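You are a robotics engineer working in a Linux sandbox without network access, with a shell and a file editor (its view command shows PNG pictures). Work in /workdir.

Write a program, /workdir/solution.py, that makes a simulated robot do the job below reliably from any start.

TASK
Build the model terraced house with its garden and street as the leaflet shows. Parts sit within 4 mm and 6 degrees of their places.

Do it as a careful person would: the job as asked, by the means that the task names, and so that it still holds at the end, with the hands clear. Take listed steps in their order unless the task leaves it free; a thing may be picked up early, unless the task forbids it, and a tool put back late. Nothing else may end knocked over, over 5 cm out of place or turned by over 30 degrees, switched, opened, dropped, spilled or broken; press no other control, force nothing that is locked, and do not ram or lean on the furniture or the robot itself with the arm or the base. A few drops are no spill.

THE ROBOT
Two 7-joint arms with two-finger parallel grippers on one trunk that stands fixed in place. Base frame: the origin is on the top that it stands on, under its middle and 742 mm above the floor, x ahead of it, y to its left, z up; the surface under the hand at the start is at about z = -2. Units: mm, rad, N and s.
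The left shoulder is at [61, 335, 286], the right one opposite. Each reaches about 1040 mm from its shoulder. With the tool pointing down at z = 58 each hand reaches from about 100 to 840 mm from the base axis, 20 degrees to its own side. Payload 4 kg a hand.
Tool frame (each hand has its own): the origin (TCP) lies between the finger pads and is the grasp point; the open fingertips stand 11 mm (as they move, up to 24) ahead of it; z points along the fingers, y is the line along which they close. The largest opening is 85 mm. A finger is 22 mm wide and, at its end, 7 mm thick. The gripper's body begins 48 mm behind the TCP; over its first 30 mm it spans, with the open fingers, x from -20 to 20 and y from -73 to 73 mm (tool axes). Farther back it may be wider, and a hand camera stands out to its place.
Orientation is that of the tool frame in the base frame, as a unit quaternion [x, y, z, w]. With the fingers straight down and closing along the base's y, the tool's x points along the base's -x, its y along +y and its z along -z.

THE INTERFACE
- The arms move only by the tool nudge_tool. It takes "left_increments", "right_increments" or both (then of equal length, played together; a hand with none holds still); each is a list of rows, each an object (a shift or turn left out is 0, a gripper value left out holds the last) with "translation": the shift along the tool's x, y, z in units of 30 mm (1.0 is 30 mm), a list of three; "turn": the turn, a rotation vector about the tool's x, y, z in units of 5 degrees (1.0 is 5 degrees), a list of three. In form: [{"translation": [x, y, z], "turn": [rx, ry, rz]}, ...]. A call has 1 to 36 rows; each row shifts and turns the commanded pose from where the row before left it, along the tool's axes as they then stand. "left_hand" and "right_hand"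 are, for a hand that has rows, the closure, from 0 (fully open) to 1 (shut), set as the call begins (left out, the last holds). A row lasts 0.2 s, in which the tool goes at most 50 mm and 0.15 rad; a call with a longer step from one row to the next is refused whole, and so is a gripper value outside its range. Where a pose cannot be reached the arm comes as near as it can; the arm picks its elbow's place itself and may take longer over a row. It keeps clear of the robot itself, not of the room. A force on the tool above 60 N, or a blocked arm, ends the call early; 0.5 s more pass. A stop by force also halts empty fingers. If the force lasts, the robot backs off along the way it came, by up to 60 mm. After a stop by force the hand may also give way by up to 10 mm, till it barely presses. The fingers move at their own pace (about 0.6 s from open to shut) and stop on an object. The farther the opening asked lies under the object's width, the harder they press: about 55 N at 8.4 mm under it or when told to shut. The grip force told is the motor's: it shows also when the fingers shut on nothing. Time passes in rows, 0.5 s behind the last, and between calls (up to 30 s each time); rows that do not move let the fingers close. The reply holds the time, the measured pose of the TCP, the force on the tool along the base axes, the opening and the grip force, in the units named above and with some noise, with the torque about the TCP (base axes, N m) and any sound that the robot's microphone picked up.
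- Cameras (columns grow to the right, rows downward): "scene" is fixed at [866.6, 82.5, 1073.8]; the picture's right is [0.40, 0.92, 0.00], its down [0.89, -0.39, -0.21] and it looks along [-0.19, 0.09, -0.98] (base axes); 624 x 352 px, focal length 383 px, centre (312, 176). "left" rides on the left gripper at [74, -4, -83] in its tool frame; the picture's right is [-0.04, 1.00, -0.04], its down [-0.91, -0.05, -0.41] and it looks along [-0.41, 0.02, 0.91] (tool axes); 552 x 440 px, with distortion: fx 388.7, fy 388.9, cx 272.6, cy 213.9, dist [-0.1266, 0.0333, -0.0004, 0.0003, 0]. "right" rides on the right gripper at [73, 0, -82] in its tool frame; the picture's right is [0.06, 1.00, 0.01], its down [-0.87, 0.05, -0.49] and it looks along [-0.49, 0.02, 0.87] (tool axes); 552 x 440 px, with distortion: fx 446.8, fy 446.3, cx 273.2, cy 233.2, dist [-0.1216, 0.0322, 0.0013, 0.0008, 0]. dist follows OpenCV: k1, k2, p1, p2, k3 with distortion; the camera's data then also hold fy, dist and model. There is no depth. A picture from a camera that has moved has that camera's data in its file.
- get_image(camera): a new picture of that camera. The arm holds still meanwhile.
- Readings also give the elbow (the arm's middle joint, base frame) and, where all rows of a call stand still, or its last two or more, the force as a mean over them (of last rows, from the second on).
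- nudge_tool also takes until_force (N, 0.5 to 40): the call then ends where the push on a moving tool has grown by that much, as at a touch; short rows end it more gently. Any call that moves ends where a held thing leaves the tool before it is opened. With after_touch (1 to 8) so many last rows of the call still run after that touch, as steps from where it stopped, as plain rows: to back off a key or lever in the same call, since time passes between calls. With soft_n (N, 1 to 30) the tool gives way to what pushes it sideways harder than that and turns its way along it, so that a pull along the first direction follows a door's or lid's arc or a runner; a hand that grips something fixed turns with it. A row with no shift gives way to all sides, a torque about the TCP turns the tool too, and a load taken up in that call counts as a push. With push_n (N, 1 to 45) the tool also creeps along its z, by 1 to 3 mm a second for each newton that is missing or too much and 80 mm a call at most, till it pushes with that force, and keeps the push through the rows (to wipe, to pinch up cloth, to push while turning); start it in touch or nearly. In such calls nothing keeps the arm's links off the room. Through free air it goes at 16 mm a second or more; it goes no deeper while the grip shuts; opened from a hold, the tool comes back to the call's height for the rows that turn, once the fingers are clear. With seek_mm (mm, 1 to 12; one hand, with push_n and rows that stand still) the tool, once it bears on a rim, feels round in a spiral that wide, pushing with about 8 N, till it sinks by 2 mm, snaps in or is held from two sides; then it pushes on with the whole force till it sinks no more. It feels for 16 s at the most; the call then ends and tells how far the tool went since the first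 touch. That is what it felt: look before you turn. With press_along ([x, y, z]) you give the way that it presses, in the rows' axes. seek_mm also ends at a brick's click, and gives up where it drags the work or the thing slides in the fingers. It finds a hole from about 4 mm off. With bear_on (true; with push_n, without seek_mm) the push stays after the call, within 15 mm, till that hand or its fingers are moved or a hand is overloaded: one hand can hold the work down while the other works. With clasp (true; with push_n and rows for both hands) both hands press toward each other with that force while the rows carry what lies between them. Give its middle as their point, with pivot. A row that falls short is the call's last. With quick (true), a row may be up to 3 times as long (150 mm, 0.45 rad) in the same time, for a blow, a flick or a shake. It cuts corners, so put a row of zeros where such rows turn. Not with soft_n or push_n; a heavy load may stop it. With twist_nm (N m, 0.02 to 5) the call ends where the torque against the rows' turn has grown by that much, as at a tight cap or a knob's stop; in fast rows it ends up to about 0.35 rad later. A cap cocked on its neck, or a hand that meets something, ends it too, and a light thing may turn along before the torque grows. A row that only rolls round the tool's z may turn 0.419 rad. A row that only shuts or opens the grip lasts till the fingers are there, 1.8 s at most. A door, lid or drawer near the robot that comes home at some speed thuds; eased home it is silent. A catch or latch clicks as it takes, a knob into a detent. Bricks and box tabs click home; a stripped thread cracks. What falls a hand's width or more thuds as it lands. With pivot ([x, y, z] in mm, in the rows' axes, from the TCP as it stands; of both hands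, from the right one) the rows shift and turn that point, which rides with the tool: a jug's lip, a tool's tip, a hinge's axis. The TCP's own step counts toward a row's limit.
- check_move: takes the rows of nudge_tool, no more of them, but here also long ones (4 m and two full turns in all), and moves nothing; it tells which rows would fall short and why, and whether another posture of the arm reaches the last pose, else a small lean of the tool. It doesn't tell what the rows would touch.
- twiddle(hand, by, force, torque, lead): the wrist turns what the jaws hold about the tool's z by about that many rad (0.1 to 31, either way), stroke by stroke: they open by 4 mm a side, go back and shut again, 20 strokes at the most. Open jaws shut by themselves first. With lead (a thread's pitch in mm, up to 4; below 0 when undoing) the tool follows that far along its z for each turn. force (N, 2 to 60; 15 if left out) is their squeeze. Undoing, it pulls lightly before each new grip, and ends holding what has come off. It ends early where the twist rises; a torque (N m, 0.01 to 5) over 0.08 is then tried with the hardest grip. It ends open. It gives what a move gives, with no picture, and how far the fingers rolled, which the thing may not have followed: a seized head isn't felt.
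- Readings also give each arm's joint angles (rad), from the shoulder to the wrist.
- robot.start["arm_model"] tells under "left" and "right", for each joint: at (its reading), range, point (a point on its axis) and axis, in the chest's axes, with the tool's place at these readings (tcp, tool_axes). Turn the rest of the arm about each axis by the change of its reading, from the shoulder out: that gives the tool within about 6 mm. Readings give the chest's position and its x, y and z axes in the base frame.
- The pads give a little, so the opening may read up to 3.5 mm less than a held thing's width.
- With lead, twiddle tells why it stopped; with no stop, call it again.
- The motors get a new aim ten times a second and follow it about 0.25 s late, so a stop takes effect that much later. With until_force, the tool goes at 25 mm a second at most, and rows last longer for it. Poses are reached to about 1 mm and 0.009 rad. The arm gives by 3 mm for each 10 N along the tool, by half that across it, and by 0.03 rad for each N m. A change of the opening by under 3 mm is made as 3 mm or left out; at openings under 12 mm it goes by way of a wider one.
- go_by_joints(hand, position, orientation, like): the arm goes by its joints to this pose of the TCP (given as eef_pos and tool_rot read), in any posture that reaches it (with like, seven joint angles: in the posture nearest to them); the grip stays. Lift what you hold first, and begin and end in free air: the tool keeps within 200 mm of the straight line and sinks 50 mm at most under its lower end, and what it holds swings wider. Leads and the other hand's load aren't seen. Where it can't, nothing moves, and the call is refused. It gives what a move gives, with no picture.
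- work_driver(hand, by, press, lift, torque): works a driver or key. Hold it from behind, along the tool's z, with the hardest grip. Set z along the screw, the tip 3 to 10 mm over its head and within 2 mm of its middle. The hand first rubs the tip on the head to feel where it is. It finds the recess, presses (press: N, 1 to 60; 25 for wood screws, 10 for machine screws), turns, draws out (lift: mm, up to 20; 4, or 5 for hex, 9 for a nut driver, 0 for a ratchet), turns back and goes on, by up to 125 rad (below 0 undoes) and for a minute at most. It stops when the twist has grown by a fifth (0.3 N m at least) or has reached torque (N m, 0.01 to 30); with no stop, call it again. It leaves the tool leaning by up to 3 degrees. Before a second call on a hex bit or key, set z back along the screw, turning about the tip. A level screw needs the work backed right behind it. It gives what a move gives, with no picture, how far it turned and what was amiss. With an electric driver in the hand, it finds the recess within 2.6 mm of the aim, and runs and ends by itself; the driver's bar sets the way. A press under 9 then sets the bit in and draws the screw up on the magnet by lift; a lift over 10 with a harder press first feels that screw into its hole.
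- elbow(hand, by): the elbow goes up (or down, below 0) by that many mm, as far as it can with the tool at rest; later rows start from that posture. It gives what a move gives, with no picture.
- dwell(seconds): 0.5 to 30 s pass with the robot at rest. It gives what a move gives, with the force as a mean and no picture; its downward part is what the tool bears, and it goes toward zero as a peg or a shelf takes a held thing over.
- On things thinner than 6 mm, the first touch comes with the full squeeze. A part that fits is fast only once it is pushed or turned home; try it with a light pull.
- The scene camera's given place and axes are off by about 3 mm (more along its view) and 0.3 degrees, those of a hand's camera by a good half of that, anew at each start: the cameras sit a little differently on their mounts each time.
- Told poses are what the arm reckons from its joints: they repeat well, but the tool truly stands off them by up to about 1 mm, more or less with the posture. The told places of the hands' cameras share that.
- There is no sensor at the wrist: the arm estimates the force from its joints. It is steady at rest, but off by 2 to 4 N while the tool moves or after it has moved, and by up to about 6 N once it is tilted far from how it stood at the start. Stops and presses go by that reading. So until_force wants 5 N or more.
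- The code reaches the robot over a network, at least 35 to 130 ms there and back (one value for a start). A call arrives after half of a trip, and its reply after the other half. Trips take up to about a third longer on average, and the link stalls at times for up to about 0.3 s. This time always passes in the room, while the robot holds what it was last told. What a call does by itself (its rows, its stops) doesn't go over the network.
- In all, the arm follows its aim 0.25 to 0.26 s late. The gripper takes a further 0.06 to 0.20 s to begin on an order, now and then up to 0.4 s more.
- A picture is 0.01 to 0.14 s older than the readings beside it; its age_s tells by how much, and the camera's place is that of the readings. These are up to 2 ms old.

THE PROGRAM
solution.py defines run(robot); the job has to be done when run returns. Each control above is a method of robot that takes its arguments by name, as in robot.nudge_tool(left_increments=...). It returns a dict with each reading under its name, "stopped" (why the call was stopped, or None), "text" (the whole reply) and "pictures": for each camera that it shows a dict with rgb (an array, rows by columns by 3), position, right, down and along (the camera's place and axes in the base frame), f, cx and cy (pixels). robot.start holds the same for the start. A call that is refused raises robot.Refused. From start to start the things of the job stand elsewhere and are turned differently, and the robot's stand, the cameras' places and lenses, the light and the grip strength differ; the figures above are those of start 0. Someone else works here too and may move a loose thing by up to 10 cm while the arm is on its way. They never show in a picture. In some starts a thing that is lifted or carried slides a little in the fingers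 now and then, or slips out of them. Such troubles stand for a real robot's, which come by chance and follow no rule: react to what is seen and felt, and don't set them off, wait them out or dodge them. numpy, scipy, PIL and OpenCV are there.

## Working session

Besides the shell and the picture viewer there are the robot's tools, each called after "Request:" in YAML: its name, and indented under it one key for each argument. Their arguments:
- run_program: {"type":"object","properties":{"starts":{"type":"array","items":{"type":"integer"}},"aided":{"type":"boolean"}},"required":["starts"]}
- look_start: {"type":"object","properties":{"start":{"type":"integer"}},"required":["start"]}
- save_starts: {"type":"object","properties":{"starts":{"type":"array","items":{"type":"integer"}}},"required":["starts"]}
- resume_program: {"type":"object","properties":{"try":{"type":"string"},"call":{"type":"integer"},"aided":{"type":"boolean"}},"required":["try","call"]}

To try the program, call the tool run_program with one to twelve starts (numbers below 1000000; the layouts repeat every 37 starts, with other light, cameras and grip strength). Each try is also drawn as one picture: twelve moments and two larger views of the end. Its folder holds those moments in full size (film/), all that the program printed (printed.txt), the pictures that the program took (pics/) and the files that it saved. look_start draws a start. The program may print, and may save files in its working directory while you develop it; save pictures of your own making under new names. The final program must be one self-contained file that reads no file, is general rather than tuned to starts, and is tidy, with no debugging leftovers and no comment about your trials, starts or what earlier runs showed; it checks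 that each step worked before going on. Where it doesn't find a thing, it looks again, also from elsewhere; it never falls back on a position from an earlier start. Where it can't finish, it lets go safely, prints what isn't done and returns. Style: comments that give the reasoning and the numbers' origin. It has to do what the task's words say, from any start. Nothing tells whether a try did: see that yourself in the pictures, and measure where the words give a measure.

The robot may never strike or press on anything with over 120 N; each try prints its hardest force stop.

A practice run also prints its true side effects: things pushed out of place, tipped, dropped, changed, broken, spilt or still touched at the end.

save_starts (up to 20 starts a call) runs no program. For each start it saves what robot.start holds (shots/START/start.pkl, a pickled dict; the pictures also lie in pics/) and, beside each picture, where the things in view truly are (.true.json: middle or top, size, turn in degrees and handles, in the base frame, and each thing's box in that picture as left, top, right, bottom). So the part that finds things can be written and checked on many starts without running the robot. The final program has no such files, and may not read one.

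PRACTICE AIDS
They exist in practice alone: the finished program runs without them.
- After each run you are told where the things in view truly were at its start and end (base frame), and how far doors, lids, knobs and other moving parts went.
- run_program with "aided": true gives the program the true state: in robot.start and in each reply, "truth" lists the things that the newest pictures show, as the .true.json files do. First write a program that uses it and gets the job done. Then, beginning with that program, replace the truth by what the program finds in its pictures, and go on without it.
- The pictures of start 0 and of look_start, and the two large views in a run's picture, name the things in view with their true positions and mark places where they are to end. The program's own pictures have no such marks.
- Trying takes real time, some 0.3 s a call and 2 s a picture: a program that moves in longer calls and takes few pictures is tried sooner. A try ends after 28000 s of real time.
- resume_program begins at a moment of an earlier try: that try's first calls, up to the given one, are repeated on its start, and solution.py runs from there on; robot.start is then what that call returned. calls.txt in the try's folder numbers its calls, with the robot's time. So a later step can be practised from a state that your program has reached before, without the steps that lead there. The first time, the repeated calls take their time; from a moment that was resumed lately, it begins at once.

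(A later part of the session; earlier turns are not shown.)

```bash
cd /workdir && cat src/08_handling.py
```

```text
# ---------------------------------------------------------------------------------------------
# Picking parts up and putting them down
# ---------------------------------------------------------------------------------------------

class Handler(Table):
    """Gets a part into a hand, however it lies, with a grip that will do for its place."""

    LIFT = 30.0                                          # mm straight up, which clears the mat's fittings

    def __init__(self, robot):
        super().__init__(robot)
        self.part = self.last_grip = None                # the part being worked on, and the grip chosen for it
        self.failed_grips = []                           # in this step; a new attempt prefers others

    def access(self, part, where, rise, also=(), under=0.0):
        if part.at(where).fallen:                        # it may lie on the mat's bars, or be held in the air
            under = 17 if rise else np.inf
        return Access(part.at(where), self.scale, [*self.obstacles(part), *also], rise, under).shun(self.failed_grips)

    def sight(self, arm, part, stance, standoff, play):
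        """Brings the open hand close to a part, and makes sure of the part's pose from there, within the play.
        Returns the tool's pose for the grip."""
        self.set_width(arm, min(stance.opening + 25, WIDEST))      # wider at first, to see past the fingers
        self.go(arm, backed(stance.tool, standoff))
        self.move(arm, [arm.pose])
        view, others, expected = self.picture(arm), self.obstacles(part), stance.tool @ stance.hold
        seen = part.at(expected)
        play.members = [seen]
        search(seen, [view], others, play, (BROAD, SOFT, SOFT), 80)
        fit([seen], [view], [play], others, (4, 3, 2))
        match = likelihood(seen, [view], others) / usual_match(part.name)
        # A part that has been nudged along its edges still matches fairly well where it was, but better elsewhere.
        rival = part.at(expected)
        nudged = search(rival, [view], others, Play([], pose(rival.middle), (4, 4, 0), (0, 0, 2)), (BROAD, SOFT, SOFT), 200)
        nudged = nudged / usual_match(part.name) > match + 0.15 and not near(rival.pose, seen.pose, 3, 12)
        log("  hover", view.n, round(match, 2), "NUDGED" * int(nudged), seen.middle - part.at(expected).middle, turn_between(expected, seen.pose) / DEG)
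        snap(self, [view], [part], seen.pose)  # DEV
        if match < 0.45 or nudged or not near(seen.pose, expected, 3.5 * play.spread[0], 12):
            raise Mishap(f"the {part.name} is not where it was")
        part.pose = seen.pose
        self.set_width(arm, stance.opening)
        return seen.pose @ inv(stance.hold)

    def grip(self, arm, part, stance, tool):
        """Brings the fingers gently round a part, and shuts them on it."""
        way_in = line(arm.pose, backed(tool, 25), 5) + line(backed(tool, 25), tool, 4)
        self.move(arm, way_in + [tool], until_force=8)
        if near(arm.pose, tool, 2.5, 2):
            tips = arm.hand(tool, stance.width).corners
            clear = (tips - self.on_ground(tips))[:, 2].min()
            if clear < 2:
                # A flat part leaves no height to spare, so the ground is felt for. The tips swing down as they shut.
                swing = arm.hand(tool).corners[:, 2].min() - tips[:, 2].min()
                if self.move(arm, line(arm.pose, raised(arm.pose, -clear - swing - 4), 1.3), until_force=6):
                    log("  ground", round(arm.pose[2, 3] - (tool[2, 3] - clear - swing), 2))
                    tool = raised(tool, arm.pose[2, 3] + swing + 0.5 - tool[2, 3])
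                self.move(arm, [raised(arm.pose, tool[2, 3] - arm.pose[2, 3] + extra) for extra in (2.5, 1.3, 0, 0)])
            # This gives the full squeeze; fingers that miss the part stop before they drag anything along.
            self.set_width(arm, stance.width - 10)
            log("  shut", arm.width, round(stance.width, 1), (arm.pose - tool)[:3, 3])
            # The opening may read up to 3.5 mm less than the width held.
            if max(stance.width - 3.5, 1.5) < arm.width < stance.width + 2:
                arm.load, arm.source, arm.grip, arm.hold = part, part.pose, stance.hold, stance.hold
                return
            self.set_width(arm, stance.opening)
        self.move(arm, line(arm.pose, backed(arm.pose, 45), 10))
        raise Mishap(f"the fingers did not get a proper hold of the {part.name}")

    def take(self, arm, part, stance):
        """Grips a part that stands or lies free, and lifts it clear of the ground."""
        self.part, self.last_grip = part, inv(stance.hold)
        inside = fingertip(stance.opening) - apply(stance.hold, part.shape.corners)[:, 2].min()
        tool = self.sight(arm, part, stance, min(inside, 45) + 20, Play([], pose(part.middle), (1.3, 1.3, 0), (0, 0, 1)))
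        self.grip(arm, part, stance, tool)
        unstuck = raised(arm.pose, 6)
        self.move(arm, line(arm.pose, unstuck, 2) + line(unstuck, raised(arm.pose, self.LIFT), 6))

    def let_go(self, arm, opening):
        """Opens the fingers and draws them off the part."""
        part = arm.unload()
        self.set_width(arm, opening)
        self.move(arm, line(arm.pose, backed(arm.pose, 45), 10))
        return part

    def lower(self, arm, target):
        """Lowers the load straight down till it bears: slowly at first, and again where it is due to.
        Returns how far above the target it then is."""
        start, goal = arm.pose, target @ inv(arm.hold)
        drop = start[2, 3] - goal[2, 3]
        depths = [0.0]
        while depths[-1] < drop + 4:
            depths.append(depths[-1] + (3.5 if 7 < depths[-1] < drop - 12 else 1.2))
        before = arm.force  # DEV
        for first in range(1, len(depths), 12):          # each call steers back onto the line
            stretch = [raised(start, -depth) for depth in depths[first:first + 12]]
            # A touch just as a call ends shows only in the height.
            if self.move(arm, stretch, until_force=6) or arm.pose[2, 3] > stretch[-1][2, 3] + 1.5:
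                break
        log("  lower", round(drop, 1), "left", round(arm.pose[2, 3] - goal[2, 3], 1), arm.force - before, (arm.pose - start)[:2, 3])
        return arm.pose[2, 3] - goal[2, 3]

    def stages(self, part, attitude, shunned=0):
        """Poses for a part in this attitude, at various headings, on free spots of the mat: within easy reach,
        and away from a point to be shunned."""
        span = 2 * np.pi if part.at(attitude).fallen else period(part.name) or 0.1
        ways = poses(np.zeros(3), np.outer(np.arange(0, span, np.pi / 4), Z)) @ spun(part.shape, attitude, 0, 1)
        ways = sorted(pose(-self.plot.pose[:3, 3]) @ self.plot.pose @ ways, key=lambda way: round(way[0, 2], 1))
        spots = apply(self.mat.pose, lattice(*(self.mat.shape.high[:2] - 45), 20))
        taken = np.vstack([apply(other.pose, other.shape.cage[::3]) for other in self.obstacles(part)])
        taken, spots = KDTree(taken[taken[:, 2] > self.mat.pose[2, 3] + 3, :2]), spots[self.past_rim(spots, self.plot) > 0]
        stages = poses(spots, np.zeros(3))[:, None] @ ways
        outline = stages[..., None, :2, :] @ np.insert(part.shape.cage[::8], 3, 1, axis=1)[..., None]
        room = taken.query(outline[..., 0])[0].min(-1)
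        stretch = np.min([length(spots - arm.shoulder) for arm in self.arms], axis=0)
        cost = stretch / 4 + length(spots - self.plot.middle) / 8 - 1.5 * np.minimum(room.max(1), 70)
        cost[(room.max(1) < 15) | (length(spots - shunned) < 130)] = np.inf
        for _ in range(6):
            best = cost.argmin()
            if np.isfinite(cost[best]):
                yield from (stage for stage in stages[best, room[best] >= 15] if self.free(part.at(stage), part))
            cost[length(spots - spots[best]) < 60] = np.inf

    def put_aside(self, arm):
        """Stands the load on a free spot or, failing that, puts it back where it was."""
        opening = min(arm.width + 10, WIDEST)
        for spot in [stage @ way for stage in self.stages(arm.load, np.eye(4)) for way in symmetries(arm.load.name)] + [arm.source]:
            tool = spot @ inv(arm.hold)
            if arm.hand(raised(tool, 3), opening).gap(self.obstacles(), 1) >= 1 and self.travel(arm, raised(tool, 20)):
                self.lower(arm, spot)
                self.let_go(arm, opening)
                return
        raise Mishap(f"there is no room to put the {arm.load.name} down")

    def empty_hands(self):
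        """Puts down whatever is held, and takes the arms to rest."""
        for arm in self.arms:
            self.clear_away()
            if arm.load:
                self.put_aside(arm)
        self.clear_away()

    def shift(self, part, stage, plan):
        """Moves a loose part to another spot."""
        _, arm, (up, down) = plan
        log(" shift", part.name, stage[:3, 3], stage[:3, 2], arm.side)
        self.take(arm, part, up)
        self.go(arm, raised(down.tool, 20))
        self.lower(arm, down.tool @ down.hold)
        self.let_go(arm, down.opening).pose = stage

    def restage(self, part, placing, least):
        """Sets a part on a free spot, so turned that one grip takes it from there to its place. A fallen part is
        left lying if that will do, since it might fall again. Says whether there is such a spot."""
        picking, standing = self.access(part, part.pose, self.LIFT), list(self.stages(part, np.eye(4)))
        options = [(stage, 0, [placing]) for stage in standing]
        if part.fallen:
            lying = list(self.stages(part, part.pose))
            # To stand a narrow part up the fingers have to reach past its foot, so it is let go 4 mm above the mat.
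            upright = [self.access(part, raised(stage, 4), self.LIFT, under=4) for stage in standing[:8]]
            options = [(stage, 0, [placing]) for stage in lying] + options + [(stage, 4, [placing]) for stage in standing]
            # Failing that, it is laid where it can be stood up next, or at least somewhere else.
            options += [(stage, 0, upright) for stage in lying]
            options += [(stage, 0, []) for stage in lying if not near(stage, part.pose, 100, 360)]
        for stage, height, onward in options if best_grip(self.arms, picking) else ():
            staging = self.access(part, raised(stage, height), self.LIFT, under=height)
            if not onward or any(best_grip(self.arms, access, staging, least=least) for access in onward):
                plan = best_grip(self.arms, picking, staging)
                if plan:
                    self.shift(part, stage, plan)
                    return True
        return False

    def make_room(self, part):
        """Stands the nearest loose thing that crowds a part on a free spot. Says whether there is such a thing."""
        for other in sorted(self.loose(), key=lambda other: other.gap([part], 50)):
            if other is not part and other.gap([part], 50) < 50:
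                picking = self.access(other, other.pose, self.LIFT)
                for stage in self.stages(other, other.pose if other.fallen else np.eye(4), part.middle):
                    plan = best_grip(self.arms, picking, self.access(other, stage, self.LIFT))
                    if plan:
                        self.shift(other, stage, plan)
                        return True
        return False

    def hand_over(self, part, placing):
        """Picks a lying part up with one hand, and passes it to the other. Returns that arm and its stance at
        the place, or None where the part has no room for two hands."""
        picking, options = self.access(part, part.pose, self.LIFT), []
        for (taker, giver), aside in itertools.product((self.arms, self.arms[::-1]), (0, -9, 9)):
            # They meet high between the arms, with the part's top toward the taker and its upper side toward the giver.
            toward = [np.sign(arm.shoulder[1]) * Y + Z for arm in (taker, giver)]
            turn = Rotation.align_vectors(toward, [Z, part.pose[2, :3] + 0.01 * Y], [1, 0.001])[0].as_rotvec()
            meeting = pose((520, 0, 300), turn) @ pose(-part.shape.middle)
            kept_free = Shape([(box(19, 25, (0, 150)) + part.shape.middle + aside * X, "black")])
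            giving = best_grip([giver], picking, self.access(part, meeting, 0, [Thing("hand", kept_free, meeting)]))
            if giving:
                hand = giver.hand(giving.stances[1].tool, giving.stances[1].opening)
                # The two arms' reckonings differ by up to 4 mm.
                either = [hand.at(pose(error * meeting[:3, 0]) @ hand.pose) for error in (-5, 5)]
                taking = best_grip([taker], placing, self.access(part, meeting, 0, either))
                options += [(giving, taking)] * bool(taking)
        if not options:
            return None
        giving, taking = min(options, key=lambda plans: plans[0].cost + plans[1].cost)
        (_, giver, (up, give)), (_, taker, (down, take)) = giving, taking
        log(" handover", giver.side, round(giving.cost, 2), round(taking.cost, 2), inv(up.hold)[:3, 3], inv(take.hold)[:3, 3], take.tool[:3, 2])
        self.take(giver, part, up)
        self.park(taker)
        self.go(giver, give.tool)
        play = Play([], pose(part.at(take.tool @ take.hold).middle - take.tool[:3, 3]) @ take.tool, (2.5, 2.5, 1), (3, 1, 1))
        self.grip(taker, part, take, self.sight(taker, part, take, 70, play))
        self.let_go(giver, give.opening)
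        self.move(taker, line(taker.pose, backed(taker.pose, 50), 15))
        self.park(giver)
        return taker, down
```

```bash
cd /workdir && cat src/01_geom.py src/07_grips.py src/09_build.py
```

```text
"""Builds the model terraced house, with its garden and street, in the leaflet's order."""
import contextlib
import itertools
from collections import Counter
from functools import cached_property, lru_cache
from typing import NamedTuple

import cv2
import numpy as np
from scipy.spatial import ConvexHull, KDTree
from scipy.spatial.transform import Rotation

X, Y, Z = np.eye(3)
DEG = np.pi / 180


# ---------------------------------------------------------------------------------------------
# Poses: 4 x 4 matrices, in mm and rad
# ---------------------------------------------------------------------------------------------

def pose(position=(0, 0, 0), turn=(0, 0, 0)):
    """The pose with this position and this rotation vector."""
    matrix = np.eye(4)
    matrix[:3, :3] = cv2.Rodrigues(np.asarray(turn, float))[0]
    matrix[:3, 3] = position
    return matrix


def poses(positions, turns):
    """Many poses at once."""
    positions, turns = np.broadcast_arrays(positions, turns)
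    matrices = np.tile(np.eye(4), (len(turns), 1, 1))
    matrices[:, :3, :3], matrices[:, :3, 3] = Rotation.from_rotvec(np.array(turns, float)).as_matrix(), positions
    return matrices


def frame(position, x_axis, y_axis, z_axis):
    matrix = np.eye(4)
    matrix[:3] = np.column_stack([x_axis, y_axis, z_axis, position])
    return matrix


def inv(matrix):
    return np.linalg.inv(matrix)


def apply(matrix, points):
    return np.asarray(points) @ matrix[:3, :3].T + matrix[:3, 3]


def rotate(matrix, vectors):
    return np.asarray(vectors) @ matrix[:3, :3].T


def raised(matrix, height):
    return pose((0, 0, height)) @ matrix


def about(matrix, turn):
    """The pose turned where it stands, by a rotation vector in base axes."""
    return pose(matrix[:3, 3], turn) @ pose(-matrix[:3, 3]) @ matrix


def turn_between(start, end):
    """Rotation vector, in base axes, that takes one pose's axes to the other's."""
    return Rotation.from_matrix(end[:3, :3] @ start[:3, :3].T).as_rotvec()


def squared(matrix):
    """The pose with its axes made exactly square and of unit length."""
    return pose(matrix[:3, 3], Rotation.from_matrix(unit(matrix[:3, :3])).as_rotvec())


def near(first, second, mm, degrees):
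    return length((first - second)[:3, 3]) < mm and length(turn_between(first, second)) < degrees * DEG


def length(vectors):
    return np.linalg.norm(vectors, axis=-1)


def unit(vectors):
    return vectors / np.maximum(length(vectors), 1e-9)[..., None]



# ---------------------------------------------------------------------------------------------
# Choosing grips
# ---------------------------------------------------------------------------------------------

def wall_pinches(half):
    return [(Y, box(half, 2, (0, WALL_HEIGHT))), (Z, box(half, 2, (0, WALL_HEIGHT)))]


# Where a part can be pinched: the line along which the fingers close, and the block between them.
PINCHES = {
    **{name: wall_pinches(66.4) for name in LONG_WALLS},
    "plain wall": wall_pinches(46.4),
    "roof": [(Y, box(18, 3, (49.5, 62.5)))],
    "bay window": [(X, box(24, (0, 12), (0, 46))), (Y, box(15, 12, (0, 46)))],
    "bay roof": [(X, box(26, (0, 5), (0, 11))), (Y, box(17, (-14, 12), (0, 11)))],
    "path": [(axis, box(13, 21, (0, 10))) for axis in (X, Y)],
    "stack": [(axis, box(11, 20, (0, 24))) for axis in (X, Y)],
    "railing": [(axis, box(34, 6, (0, 12.7))) for axis in (X, Y)],
    "pot": [(Y, box(3, 7.3, (0, 19))), (Z, box(6, 6, (0, 19)))],
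    "pillar box": [(Y, box(3, 10.2, (24, 40)))],
    "tree": [(Y, box(4, 14.7, (31, 49)))],
    "lamp": [(Y, box(4, 7.3, (0, 13))), (Y, box(2.5, 2.8, (20, 60))), (Y, box(2, 8.3, (66, 80)))],
}


def deepest(tool, low, high):
    """For each axis, how far along the tool's z the fingertips may go to stay a millimetre within a box."""
    along = tool[:3, 2]
    room = np.where(along > 0, high - tool[:3, 3], tool[:3, 3] - low) - 1.1 - PAD_HALF_WIDTH * np.abs(tool[:3, 0])
    return np.where(np.abs(along) > 0.4, room / np.maximum(np.abs(along), 0.4), np.inf)


def askew(wall, tool, poor):
    """Kin of a grip on a wall's top edge and foot, for a wall that has fallen awkwardly: friction holds it even
    if the pads are askew to it by some 20 degrees, or reach only part way down the edges."""
    for skew, shallower in itertools.product(np.arange(-20, 21, 5) * DEG, (0, 1, 2.2)):
        sunk = np.sign(tool[1, 2]) * (wall.middle[2] * abs(np.sin(skew)) - shallower) * Y
        yield (pose(wall.middle, skew * X) @ pose(sunk - wall.middle) @ tool,
               (wall.high - wall.low) @ (0, abs(np.sin(skew)), np.cos(skew)), poor + 4 * abs(skew) + 0.6 * shallower ** 2)


@lru_cache(maxsize=None)
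def grips(name, scale):
    """All grips on a part: the tool's poses in the part's frame, the openings and how poor each is."""
    found, shape = [], model(name, scale)
    shares = np.array([0.15, 0.3] if name in ROUND else [0.15, 0.3, 0.5, 0.7, 0.85, 0.95])
    for axis, block in PINCHES[name]:
        low, high = block.min(0) * scale, block.max(0) * scale
        width, counts = (high - low) @ axis, np.where(axis, 1, np.ceil(high - low)).astype(int)
        face = low + (high - low) * (np.indices(counts).reshape(3, -1).T + 0.5) / counts    # a point a square mm
        angles = [0] if name in ROUND and axis[2] else np.arange(0, 360, 5) * DEG
        for angle, share in itertools.product(angles, np.r_[0, shares, -shares]):
            along = rotate(pose(turn=angle * axis), Y if axis[2] else -Z)
            axes = frame((low + high) / 2, np.cross(axis, along), axis, along)
            across, _, deep = apply(inv(axes), face).T
            aside = (across.max() + PAD_HALF_WIDTH - 3) * share
            axes, under = axes @ pose(aside * X), np.abs(across - aside) < PAD_HALF_WIDTH
            first, last = deep[under].min() - 0.5, deep[under].max() + 0.5
            # The tips stop short of the face that the part would rest on; leaning, of either such face.
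            floor, either = deepest(axes, low, high)[np.abs(along).argmax()], deepest(axes, shape.low, shape.high).min()
            for tip in {*np.minimum(floor, first + np.array([20, 15, 11])), *np.minimum((last, either), first + 20)}:
                touched = face[under & (deep < tip)]
                if len(touched) >= min(len(face) / 4, 50 - 22 * axis[2]):
                    lever = length((touched.mean(0) - shape.middle)[:2])
                    poor = 60 / len(touched) + (lever / 30) ** 2 + abs(aside) / 200 + 0.12 * (tip > floor - 1)
                    tool = axes @ pose((tip - fingertip(width)) * Z)
                    found.append((tool, width, poor))
                    if name.endswith("wall") and axis[2] and round(angle / DEG) % 15 == 0 and abs(along[1]) > 0.7:
                        found += askew(shape, tool, poor)
    found += [(tool @ pose(turn=np.pi * Z), width, poor) for tool, width, poor in found if name in ONE_WAY]
    return tuple(np.array(column) for column in zip(*found))


def symmetries(name):
    return poses(np.zeros(3), np.outer(np.arange(0, 2 * np.pi - 0.01, period(name) or 20 * DEG), Z))


def backed(tool, distance):
    return tool @ pose(-distance * Z)


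class Stance(NamedTuple):
    """One way to hold a part: the tool's pose, the part's pose in it, and the opening for the approach."""
    cost: float
    tool: np.ndarray = None
    hold: np.ndarray = None
    width: float = 0.0
    opening: float = 0.0


class Access:
    """The ways in which a hand can come to a part at one pose, hold it and lift it by `rise`. The fingertips
    may reach `under` mm below it."""

    def __init__(self, part, scale, others, rise, under):
        self.part, self.rise, self.floor = part, rise, part.corners[:, 2].min() - under
        self.others = [other for other in others if length(other.middle - part.middle) < other.shape.radius + 450]
        self.grips, self.widths, self.poorness = grips(part.name, scale)
        self.tools = part.pose @ symmetries(part.name) @ self.grips[:, None]
        self.rough, self.crowding, self.strain = map(lru_cache(None), (self.rough, self.crowding, self.strain))

    def shun(self, tools):
        """Makes grips the poorer, the more their attitude is like that of these; the later ones count more."""
        for count, tool in enumerate(tools, 1):
            unlike = ((self.grips - tool)[:, :3, :3] ** 2).sum((1, 2))
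            self.poorness = self.poorness + 0.5 * count * np.exp(-unlike / (0.05 * count))
        return self

    def rough(self, arm):
        """For each grip and each way round, the cost of leaning, stretching and reaching to the other arm's side."""
        lean = np.arccos(np.clip(-self.tools[..., 2, 2], -1, 1)) / DEG
        stretch = np.maximum(arm.stretch(backed(self.tools, 50)), arm.stretch(raised(self.tools, self.rise)))
        across = np.maximum(-self.tools[..., 1, 3] * np.sign(arm.shoulder[1]), 0)
        slopes, widths = np.abs(self.tools[..., 2, :3]), self.widths[:, None]
        tips = (self.tools[..., 2, 3] - PAD_HALF_WIDTH * slopes[..., 0] - (widths / 2 + 7) * slopes[..., 1]
                - fingertip(widths) * slopes[..., 2])
        steady = slopes[..., 1] < (0.2 if self.part.name in ROUND else 1)    # on a round part the pads close level
        return np.where((lean < 62) & (stretch < -3) & (tips > self.floor) & steady,
                        (lean / 50) ** 2 + (np.maximum(stretch + 40, 0) / 60) ** 2 + (across / 300) ** 4, np.inf)

    def crowding(self, grip, way):
        """The cost of what crowds the hand as it comes and goes, and the opening to come with."""
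        tool, width, best = self.tools[grip, way], self.widths[grip], (np.inf, 0.0)
        shut = Thing("hand", hand_shape(round(width + 1)), tool)
        if shut.gap(self.others, 1) < 0.7 or shut.gap([self.part], 0) < -0.3:
            return best
        lifted = 7.0
        for height in np.linspace(5, self.rise, int(self.rise / 12) + 1) if self.rise else ():
            lifted = shut.at(raised(tool, height)).gap(self.others, lifted)
        for spare in (16, 8) if lifted > 1.5 else ():
            opening, gap = min(width + spare, WIDEST), lifted
            for distance in (5, 15, 30, 45):
                gap = Thing("hand", hand_shape(round(opening)), backed(tool, distance)).gap(self.others, gap)
            if gap > 1.5:
                best = min(best, (((7 - gap) / 4) ** 2 + (16 - spare) / 50, opening))
        return (best[0] + self.hidden(tool), best[1]) if best[1] else best

    def hidden(self, tool):
        """The share of the part that other things hide from the hand's camera."""
        spots = apply(self.part.pose, self.part.shape.spots[:40])
        alone, among = (in_sight(apply(tool, CAMERA), spots, self.part, others).sum() for others in ([], self.others))
        return 1 - among / max(alone, 1)

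    def strain(self, arm, grip, way):
        tool = self.tools[grip, way]
        return arm.strain([backed(tool, 50), raised(tool, self.rise), tool], self.others)

    def stance(self, arm, grip, limit=np.inf):
        """The best way round for this arm and grip, if it costs under the limit."""
        best, rough = Stance(limit), self.rough(arm)[grip]
        for way in np.argsort(rough):
            if rough[way] >= best.cost - 0.03:
                break
            crowding, opening = self.crowding(grip, way)
            if rough[way] + crowding < best.cost:
                cost = rough[way] + crowding + self.strain(arm, grip, way)
                if cost < best.cost:
                    best = Stance(cost, self.tools[grip, way], inv(self.grips[grip]), self.widths[grip], opening)
        return best if best.cost < limit else Stance(np.inf)


class Plan(NamedTuple):
    cost: float
    arm: Arm
    stances: list


def best_grip(arms, *accesses, least=np.inf):
    """The arm, and its stances with one grip, that serve all these accesses best; or None."""
    poorness, best = accesses[0].poorness, None
    bounds = np.array([poorness + sum(access.rough(arm).min(1) for access in accesses) for arm in arms])
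    for tried, (side, grip) in enumerate(zip(*np.unravel_index(np.argsort(bounds, axis=None), bounds.shape))):
        if bounds[side, grip] >= least - min(0.1 + 0.01 * tried, 0.4):    # good enough
            break
        cost, stances = poorness[grip], []
        for access in accesses:
            stances.append(access.stance(arms[side], grip, least - cost))
            cost += stances[-1].cost
            if cost >= least:
                break
        else:
            best, least = Plan(cost, arms[side], stances), cost
    return best


# ---------------------------------------------------------------------------------------------
# The build
# ---------------------------------------------------------------------------------------------

class Place(NamedTuple):
    """Where a part goes on the plot or the roof, and the top of the grooves or pegs that take it."""
    name: str
    position: tuple
    entry: float
    host: str = "plot"
    heading: float = 0.0


def storey(height, front, back):
    return [*[Place("plain wall", (side * HALF_FRONT, HOUSE_Y, height), POST_TOP, heading=np.pi / 2) for side in (1, -1)],
            Place(front, (0, HOUSE_Y - HALF_SIDE, height), POST_TOP), Place(back, (0, HOUSE_Y + HALF_SIDE, height), POST_TOP)]


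# The leaflet's steps 2 to 10. Of step 3 the path comes first, while there is room beside it.
LEAFLET = [
    *storey(0, "door wall", "yard wall"),
    Place("path", (*PATH, 0), SHORT_PEG),
    Place("bay window", (*BAY, 0), LONG_PEG),
    Place("bay roof", (*BAY, 46), LONG_PEG),
    *storey(WALL_HEIGHT, "window wall", "window wall"),
    Place("roof", (0, HOUSE_Y, POST_TOP - PLUG), POST_TOP),
    Place("stack", (CHIMNEY_X, 0, CHIMNEY_Z), CHIMNEY_PEG, "roof"),
    *[Place("pot", (CHIMNEY_X, side, CHIMNEY_Z + 24), CHIMNEY_PEG, "roof") for side in (-11, 11)],
    *[Place("railing", (*where, 0), SHORT_PEG) for where in RAILINGS],
    Place("tree", (*TREE, 0), SHORT_PEG),
    Place("pillar box", (*PILLAR_BOX, 0), SHORT_PEG),
    Place("lamp", (*LAMP, 0), SHORT_PEG),
]


class Builder(Handler):
    """Fetches the parts and puts them in their places."""

    HOVER, POISE = 18.0, 3.0                             # mm over the pegs or grooves for the first and last look
    IN_PLACE = 0.45                                      # of the usual match; the house's shade lowers it to 0.7
    # Offsets (mm) to try in turn, in rounds with a new side view each. Grooves and holes take a part that is
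    # 0.8 mm off. The first figure is along the camera's line of sight, where a measure is least sure.
    NUDGES = ([(0, 0), (0, 0), (1.3, 0), (-1.3, 0)],
              [(0, 0), (0, 1.1), (0, -1.1), (2.6, 0), (-2.6, 0)],
              [(0, 0), (1.3, 1.2), (-1.3, -1.2), (1.3, -1.2), (-1.3, 1.2), (0, 2.2), (0, -2.2)])

    def __init__(self, robot):
        super().__init__(robot)
        self.tried_sights = []                           # in this step; a new attempt prefers others
< truncated lines 321-348 >
... sum(0.7 * (out @ sight > 0.95) for sight in self.tried_sights)
            for distance, roll in itertools.product((210, 260, 320, 390), (0, 1, -1)):
                # The camera hangs upside down, which keeps the wrist high.
                post = watcher.looking(target + distance * out, target, roll * np.cross(out, Z) - Z)
                if watcher.stretch(post) < -15:
                    low = max(self.CEILING - watcher.hand(post, WIDEST).corners[:, 2].min(), 0)
                    options.append((poor + distance / 250 + rise / 2 + 0.15 * abs(roll) + low / 80, out, post))
        for cost, out, post in sorted(options, key=lambda option: option[0]):
            hand = watcher.hand(post)
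            if (hand.gap(things, 30) >= 30 and hand.gap(pieces, 50) >= 50 and watcher.strain([post], things) < 0.5
                    and all(piece.gap(pieces, 50) >= 50 for piece in watcher.body(post, watcher.postures([post])[0]))
                    and self.travel(watcher, post)):
                log("  watch", round(cost, 2), (post @ watcher.mount)[:3, 3] - target)
                self.move(watcher, [watcher.pose])
                self.tried_sights.append(out)
                return
        dump(self, "watch", arm=arm.side, tools=tools, focus=focus)  # DEV
        raise Mishap(f"the other hand cannot get a view of the {part.name}")

    def carry_along(self, host, before):
        """Moves what is built on a host as the host has moved."""
        for part in [part for part, place in self.built.items() if place.host == host.name]:
            was, part.pose = part.pose, host.pose @ inv(before) @ part.pose
            self.carry_along(part, was)

    def align(self, view, host):
        """Shifts a view, by the few mm that the arms' reckonings differ, till it agrees on the host's pose."""
        seen, others = host.at(host.pose), [thing for thing in self.things if thing is not host]
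        match = search(seen, [view], others, Play([], host.pose, 2.3, 0), CLOSING_IN, 100)
        view.pose = host.pose @ inv(seen.pose) @ view.pose
        view.hands[0].pose = view.pose @ inv(view.arm.mount)
        return match

    def both_views(self, arm, host):
        """Views from this hand and the other. The host is put where this hand sees it."""
        own, side, before = self.picture(arm), self.picture(self.other(arm)), host.pose
        match = search(host, [own], self.things, Play([], pose(arm.pose[:3, 3]), (1.8, 1.8, 0), (0, 0, 0.4)), CLOSING_IN, 80)
        self.carry_along(host, before)
        hidden = 0.6 * (self.part.name == "roof")        # it fills this hand's picture, and shades the plot
        if match + self.align(side, host) < BOARD_FOUND * (1 - hidden):
            raise Mishap(f"the {host.name} is not where it was")
        return own, side

    def look_at_house(self):
        """Returns views from all round above the plot, and finds the plot again if it has been moved."""
        plot, before = self.plot, self.plot.pose
        views = self.look_round(plot.middle, 200)
        match = search(plot, views, self.things, Play([], plot.pose, (2, 2, 0.4), (0, 0, 0.5)), CLOSING_IN)
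        log("  house", views[0].n, round(match, 2), (plot.pose - before)[:3, 3])
        if match < BOARD_FOUND:
            moved = self.find_large("plot", views, before[:3, 3] + plot.shape.low * Z, (130, 130), 6)
            moved.pose = raised(squared(moved.pose), before[2, 3] - moved.pose[2, 3])
            if search(moved, views, [], Play([], moved.pose, (2, 2, 0), (0, 0, 0.5)), CLOSING_IN) > match:
                plot.pose = moved.pose
        self.carry_along(plot, before)
        return views

    def measure(self, arm, host, focus):
        """Finds how the load sits in the fingers and where its place is. Both are taken from the same two
        pictures, so that the cameras' and the arms' own errors cancel."""
        part, spot, pinch = arm.load, pose(focus.mean(0)), backed(arm.pose, 8 - fingertip(arm.width))
        part.pose, gripped = arm.pose @ arm.hold, arm.pose @ arm.grip
        was, first = gripped, host.pose  # DEV
        views = own, side = self.both_views(arm, host)
        # Flat pads let a part slide and pivot between them; only a round one can also tilt toward either.
        wobble, guesses, before = 0.7 * (part.name in ROUND), [], host.pose
        # Mostly a part sits as it was gripped. It is taken to have slid, downward or outward, only where that
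        # matches clearly better.
        slides = [(mm * way, 1.6, handicap) for mm, handicap in ((4.5, 0.88), (11, 0.8)) for way in (-Z, arm.pose[:3, 2])]
        for slide, spread, handicap in [(0 * Z, 0.7, 1.0), *slides]:
            guess = part.at(pose(slide) @ gripped)
            play = Play([part], pinch, (spread, 0.25, spread), (wobble, spread, wobble))
            search(guess, views, self.obstacles(), play, CLOSING_IN, 100)
            guesses.append((handicap * sum(likelihood(guess, [view], self.obstacles()) for view in views), guess, play))
        _, guess, play = max(guesses, key=lambda guess: guess[0])
        part.pose = guess.pose
        # The models' sizes are good to a quarter of a millimetre, which is too coarse to tell distances by.
        fit([part, host], views, [play, Play([part], part.pose, 0, 0, 0.25 / part.shape.radius),
                                  Play([host], spot, (1.5, 1.5, 0.4), (0, 0, 0.5)),
                                  Play([own], pinch, 0.2, 0.03), Play([side], spot, 1.0, 0.1)],
            self.things, (3, 2, 2, 1.5, 1.5), focus)
        part.pose = squared(part.pose)
        log("  measure", own.n, "part", (part.pose - was)[:3, 3], turn_between(was, part.pose) / DEG, "host", (host.pose - first)[:3, 3], round(turn_between(first, host.pose)[2] / DEG, 2), "side", apply(side.pose @ inv(side.arm.pose @ side.arm.mount), spot[:3, 3]) - spot[:3, 3], "g", np.array([g[0] for g in guesses]), "m", np.array([likelihood(t, [v], self.things) for t in (part, host) for v in views]))
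        arm.hold = inv(arm.pose) @ part.pose
        self.carry_along(host, before)
        snap(self, views, [part, host])  # DEV

    def confirm(self, place, part, views, least=IN_PLACE):
        """Books a part as built if the views show it in its place, and says whether they do."""
        trial = part.at(self.goal(place))
        search(trial, views, self.obstacles(part), Play([], pose(trial.middle), 0.8, 0.3), (SOFT, SOFT, SHARP), 60)
        log("  in place", part.name, views[0].n, round(self.judge(trial, views, part), 2), (trial.pose - self.goal(place))[:3, 3])
        snap(self, views, [part], trial.pose)  # DEV
        self.built.pop(part, None)
        if self.judge(trial, views, part) > least:
            self.built[part], part.pose = place, self.goal(place)
        return part in self.built

    # --- One step of the leaflet ---

    def seat(self, arm, place, stance, nudges):
        """Carries the load to its place, lines it up, and lowers it; where it bears too early, it tries again
        with each of the nudges to the side. Says whether the part went home."""
        part, host, depth = arm.load, self.host(place), self.depth(place)
        way_round = min(symmetries(part.name),
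                        key=lambda way: length(turn_between(self.goal(place) @ way, stance.tool @ stance.hold)))

        def target(height=0.0):
            return raised(self.goal(place) @ way_round, height)

        def tool(height):
            return target(height) @ inv(arm.hold)

        foot = part.shape.corners[part.shape.corners[:, 2] < 0.1]
        focus = np.vstack([apply(target(depth + gap), foot[::1 + len(foot) // 8]) for gap in (0.5, 4)])
        self.go(arm, tool(depth + self.HOVER))
        self.watch(arm, [tool(depth + 4), tool(depth + self.HOVER), tool(0)], focus)
        self.measure(arm, host, focus)
        # A part that has slid, or was gripped off its mark, brings the hand nearer to the house than planned.
        if any(arm.hand(tool(height)).gap(self.obstacles(), 0) < -0.5 for height in np.linspace(3, depth + self.POISE, 6)):
            raise Mishap(f"the {part.name} sits so in the fingers that the hand has no room")
        ahead = unit((focus.mean(0) - apply(arm.pose, CAMERA)) * (1, 1, 0))
        for forward, aside in nudges:
            for _ in range(3):                           # till two measurings in a row agree
                poised = tool(depth + self.POISE)
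                self.move(arm, line(arm.pose, poised, 5) + [poised], until_force=8)
                self.measure(arm, host, focus)
                if near(poised @ arm.hold, target(depth + self.POISE), 1.2, 1 + 40 / part.shape.radius):
                    break
            self.settle(arm, pose(forward * ahead + aside * np.cross(Z, ahead)) @ tool(depth + self.POISE))
            log("  off", (arm.pose @ arm.hold - target(depth + self.POISE))[:3, 3], turn_between(target(), arm.pose @ arm.hold) / DEG)
            short, before = self.lower(arm, target()), depth - 2
            while 3 < short < before - 2:                # it has gone in, and merely rubs
                short, before = self.lower(arm, target()), short
            if abs(short) < 3.3:
                return True
            self.move(arm, line(arm.pose, raised(arm.pose, depth + 8 - short), 5))
        return False

    def parts_for(self, place):
        """The parts to choose from. One that has fallen onto the plot is in the way and has to go first; of a
        heap, the top one should."""
        if not any(part.name == place.name for part in self.loose()):
            self.find_again()
        parts = sorted((part for part in self.loose() if part.name == place.name), key=lambda part: -part.corners[:, 2].max())
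        if not parts:
            any(self.make_room(lost) for lost in self.lost if lost.name == place.name)    # it may lie under something
            raise Mishap(f"no {place.name} is to be found")
        return [part for part in parts if self.past_rim(part.middle, self.plot) < 0] or parts

    def fetch(self, place):
        """Picks up the handiest part for a place. Returns the arm and its stance at the place."""
        for _ in range(5):
            parts = self.parts_for(place)
            placing = self.access(parts[0], self.goal(place), self.depth(place) + self.HOVER)
            ideal = best_grip(self.arms, placing)
            if not ideal:
                self.make_room(placing.part)
                raise Mishap(f"no hand gets at the place of the {place.name}")
            plans = {part: best_grip(self.arms, placing, self.access(part, part.pose, self.LIFT), least=ideal.cost + 3.5)
                     for part in parts}
            self.part = part = min(parts, key=lambda part: plans[part].cost if plans[part] else np.inf)
            if not self.review(plans[part].arm if plans[part] else self.nearer_arm(part.middle), part):
                self.clear_away()
            elif plans[part]:
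                _, arm, (down, up) = plans[part]
                log(" plan", arm.side, part.middle, "w", round(up.width), "tip", apply(inv(up.hold), fingertip(up.width) * Z), "cost", round(up.cost, 2), round(down.cost, 2), "z", down.tool[:3, 2])
                self.take(arm, part, up)
                return arm, down
            else:
                passed = place.name.endswith("wall") and self.hand_over(part, placing)
                if passed:
                    return passed
                if not (self.restage(part, placing, ideal.cost + 3) or self.make_room(part)):
                    raise Mishap(f"no hand can bring the {place.name} to its place")
                self.clear_away()
        raise Mishap(f"the {place.name} does not stay put")

    def attempt(self, place):
        """Fetches a part, seats it, lets it go and makes sure that it stays."""
        arm, stance = self.fetch(place)
        if not any(self.seat(arm, place, stance, nudges) for nudges in self.NUDGES):
            raise Mishap(f"the {place.name} does not go in")
        self.let_go(arm, stance.opening)
        if not self.confirm(place, self.part, self.both_views(arm, self.host(place))):
            raise Mishap(f"the {place.name} is not to be seen in its place")
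        self.clear_away()

    def recover(self, place):
        """Takes stock after a mishap: finds again the plot, the part that it befell and whatever that has upset."""
        if self.part in self.loose():                    # it is not in mid-air, wherever it left the fingers
            self.part.pose = raised(self.part.pose, (self.on_ground(self.part.corners) - self.part.corners)[:, 2].max())
        self.clear_away()
        views = self.look_at_house()
        if self.part in self.loose() and self.part.name == place.name and self.past_rim(self.part.middle, self.plot) < 0:
            self.confirm(place, self.part, views)
        self.empty_hands()
        if self.part in self.loose():
            self.review(self.nearer_arm(self.part.middle), self.part, lost=True)
            self.clear_away()

    def step(self, place, strayed=None):
        """Puts a part in its place, beginning afresh after each mishap. `strayed` is one that was there before."""
        self.part, self.failed_grips, self.tried_sights, trouble = strayed, [], [], None
        for _ in range(12):
            self.last_grip = None
            try:
                if trouble or strayed:
                    self.recover(place)
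                log("==", place.name)
                dump(self, "step")  # DEV
                if self.part not in self.built:
                    self.attempt(place)
                return
            except (Mishap, self.robot.Refused) as mishap:
                log("MISHAP", mishap)
                trouble = mishap
                if self.last_grip is not None:
                    self.failed_grips.append(self.last_grip)
        raise Unfinished(trouble)

    def inspect(self):
        """Looks the house over, and puts back what has come off its pegs."""
        views = self.look_at_house()
        for part, place in list(self.built.items()):
            # Each part has been seen in its place from close by. Now it need only beat bare pegs, which match by 0.1.
            if max(self.share_shown(part, view) for view in views) > 0.6 and not self.confirm(place, part, views, 0.17):
                self.step(place, part)

    def build(self):
        try:
            self.survey()
            for place in LEAFLET:
                if place in self.built.values(): continue  # DEV
                self.step(place)
            self.inspect()
        except (Unfinished, self.robot.Refused) as trouble:
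            left = ", ".join(place.name for place in LEAFLET if place not in self.built.values())
            print(f"Not finished: {trouble}. Not in place: {left}.")
            with contextlib.suppress(Mishap, self.robot.Refused):
                self.empty_hands()
        else:
            print("The house is built.")


def run(robot):
    Builder(robot).build()
```

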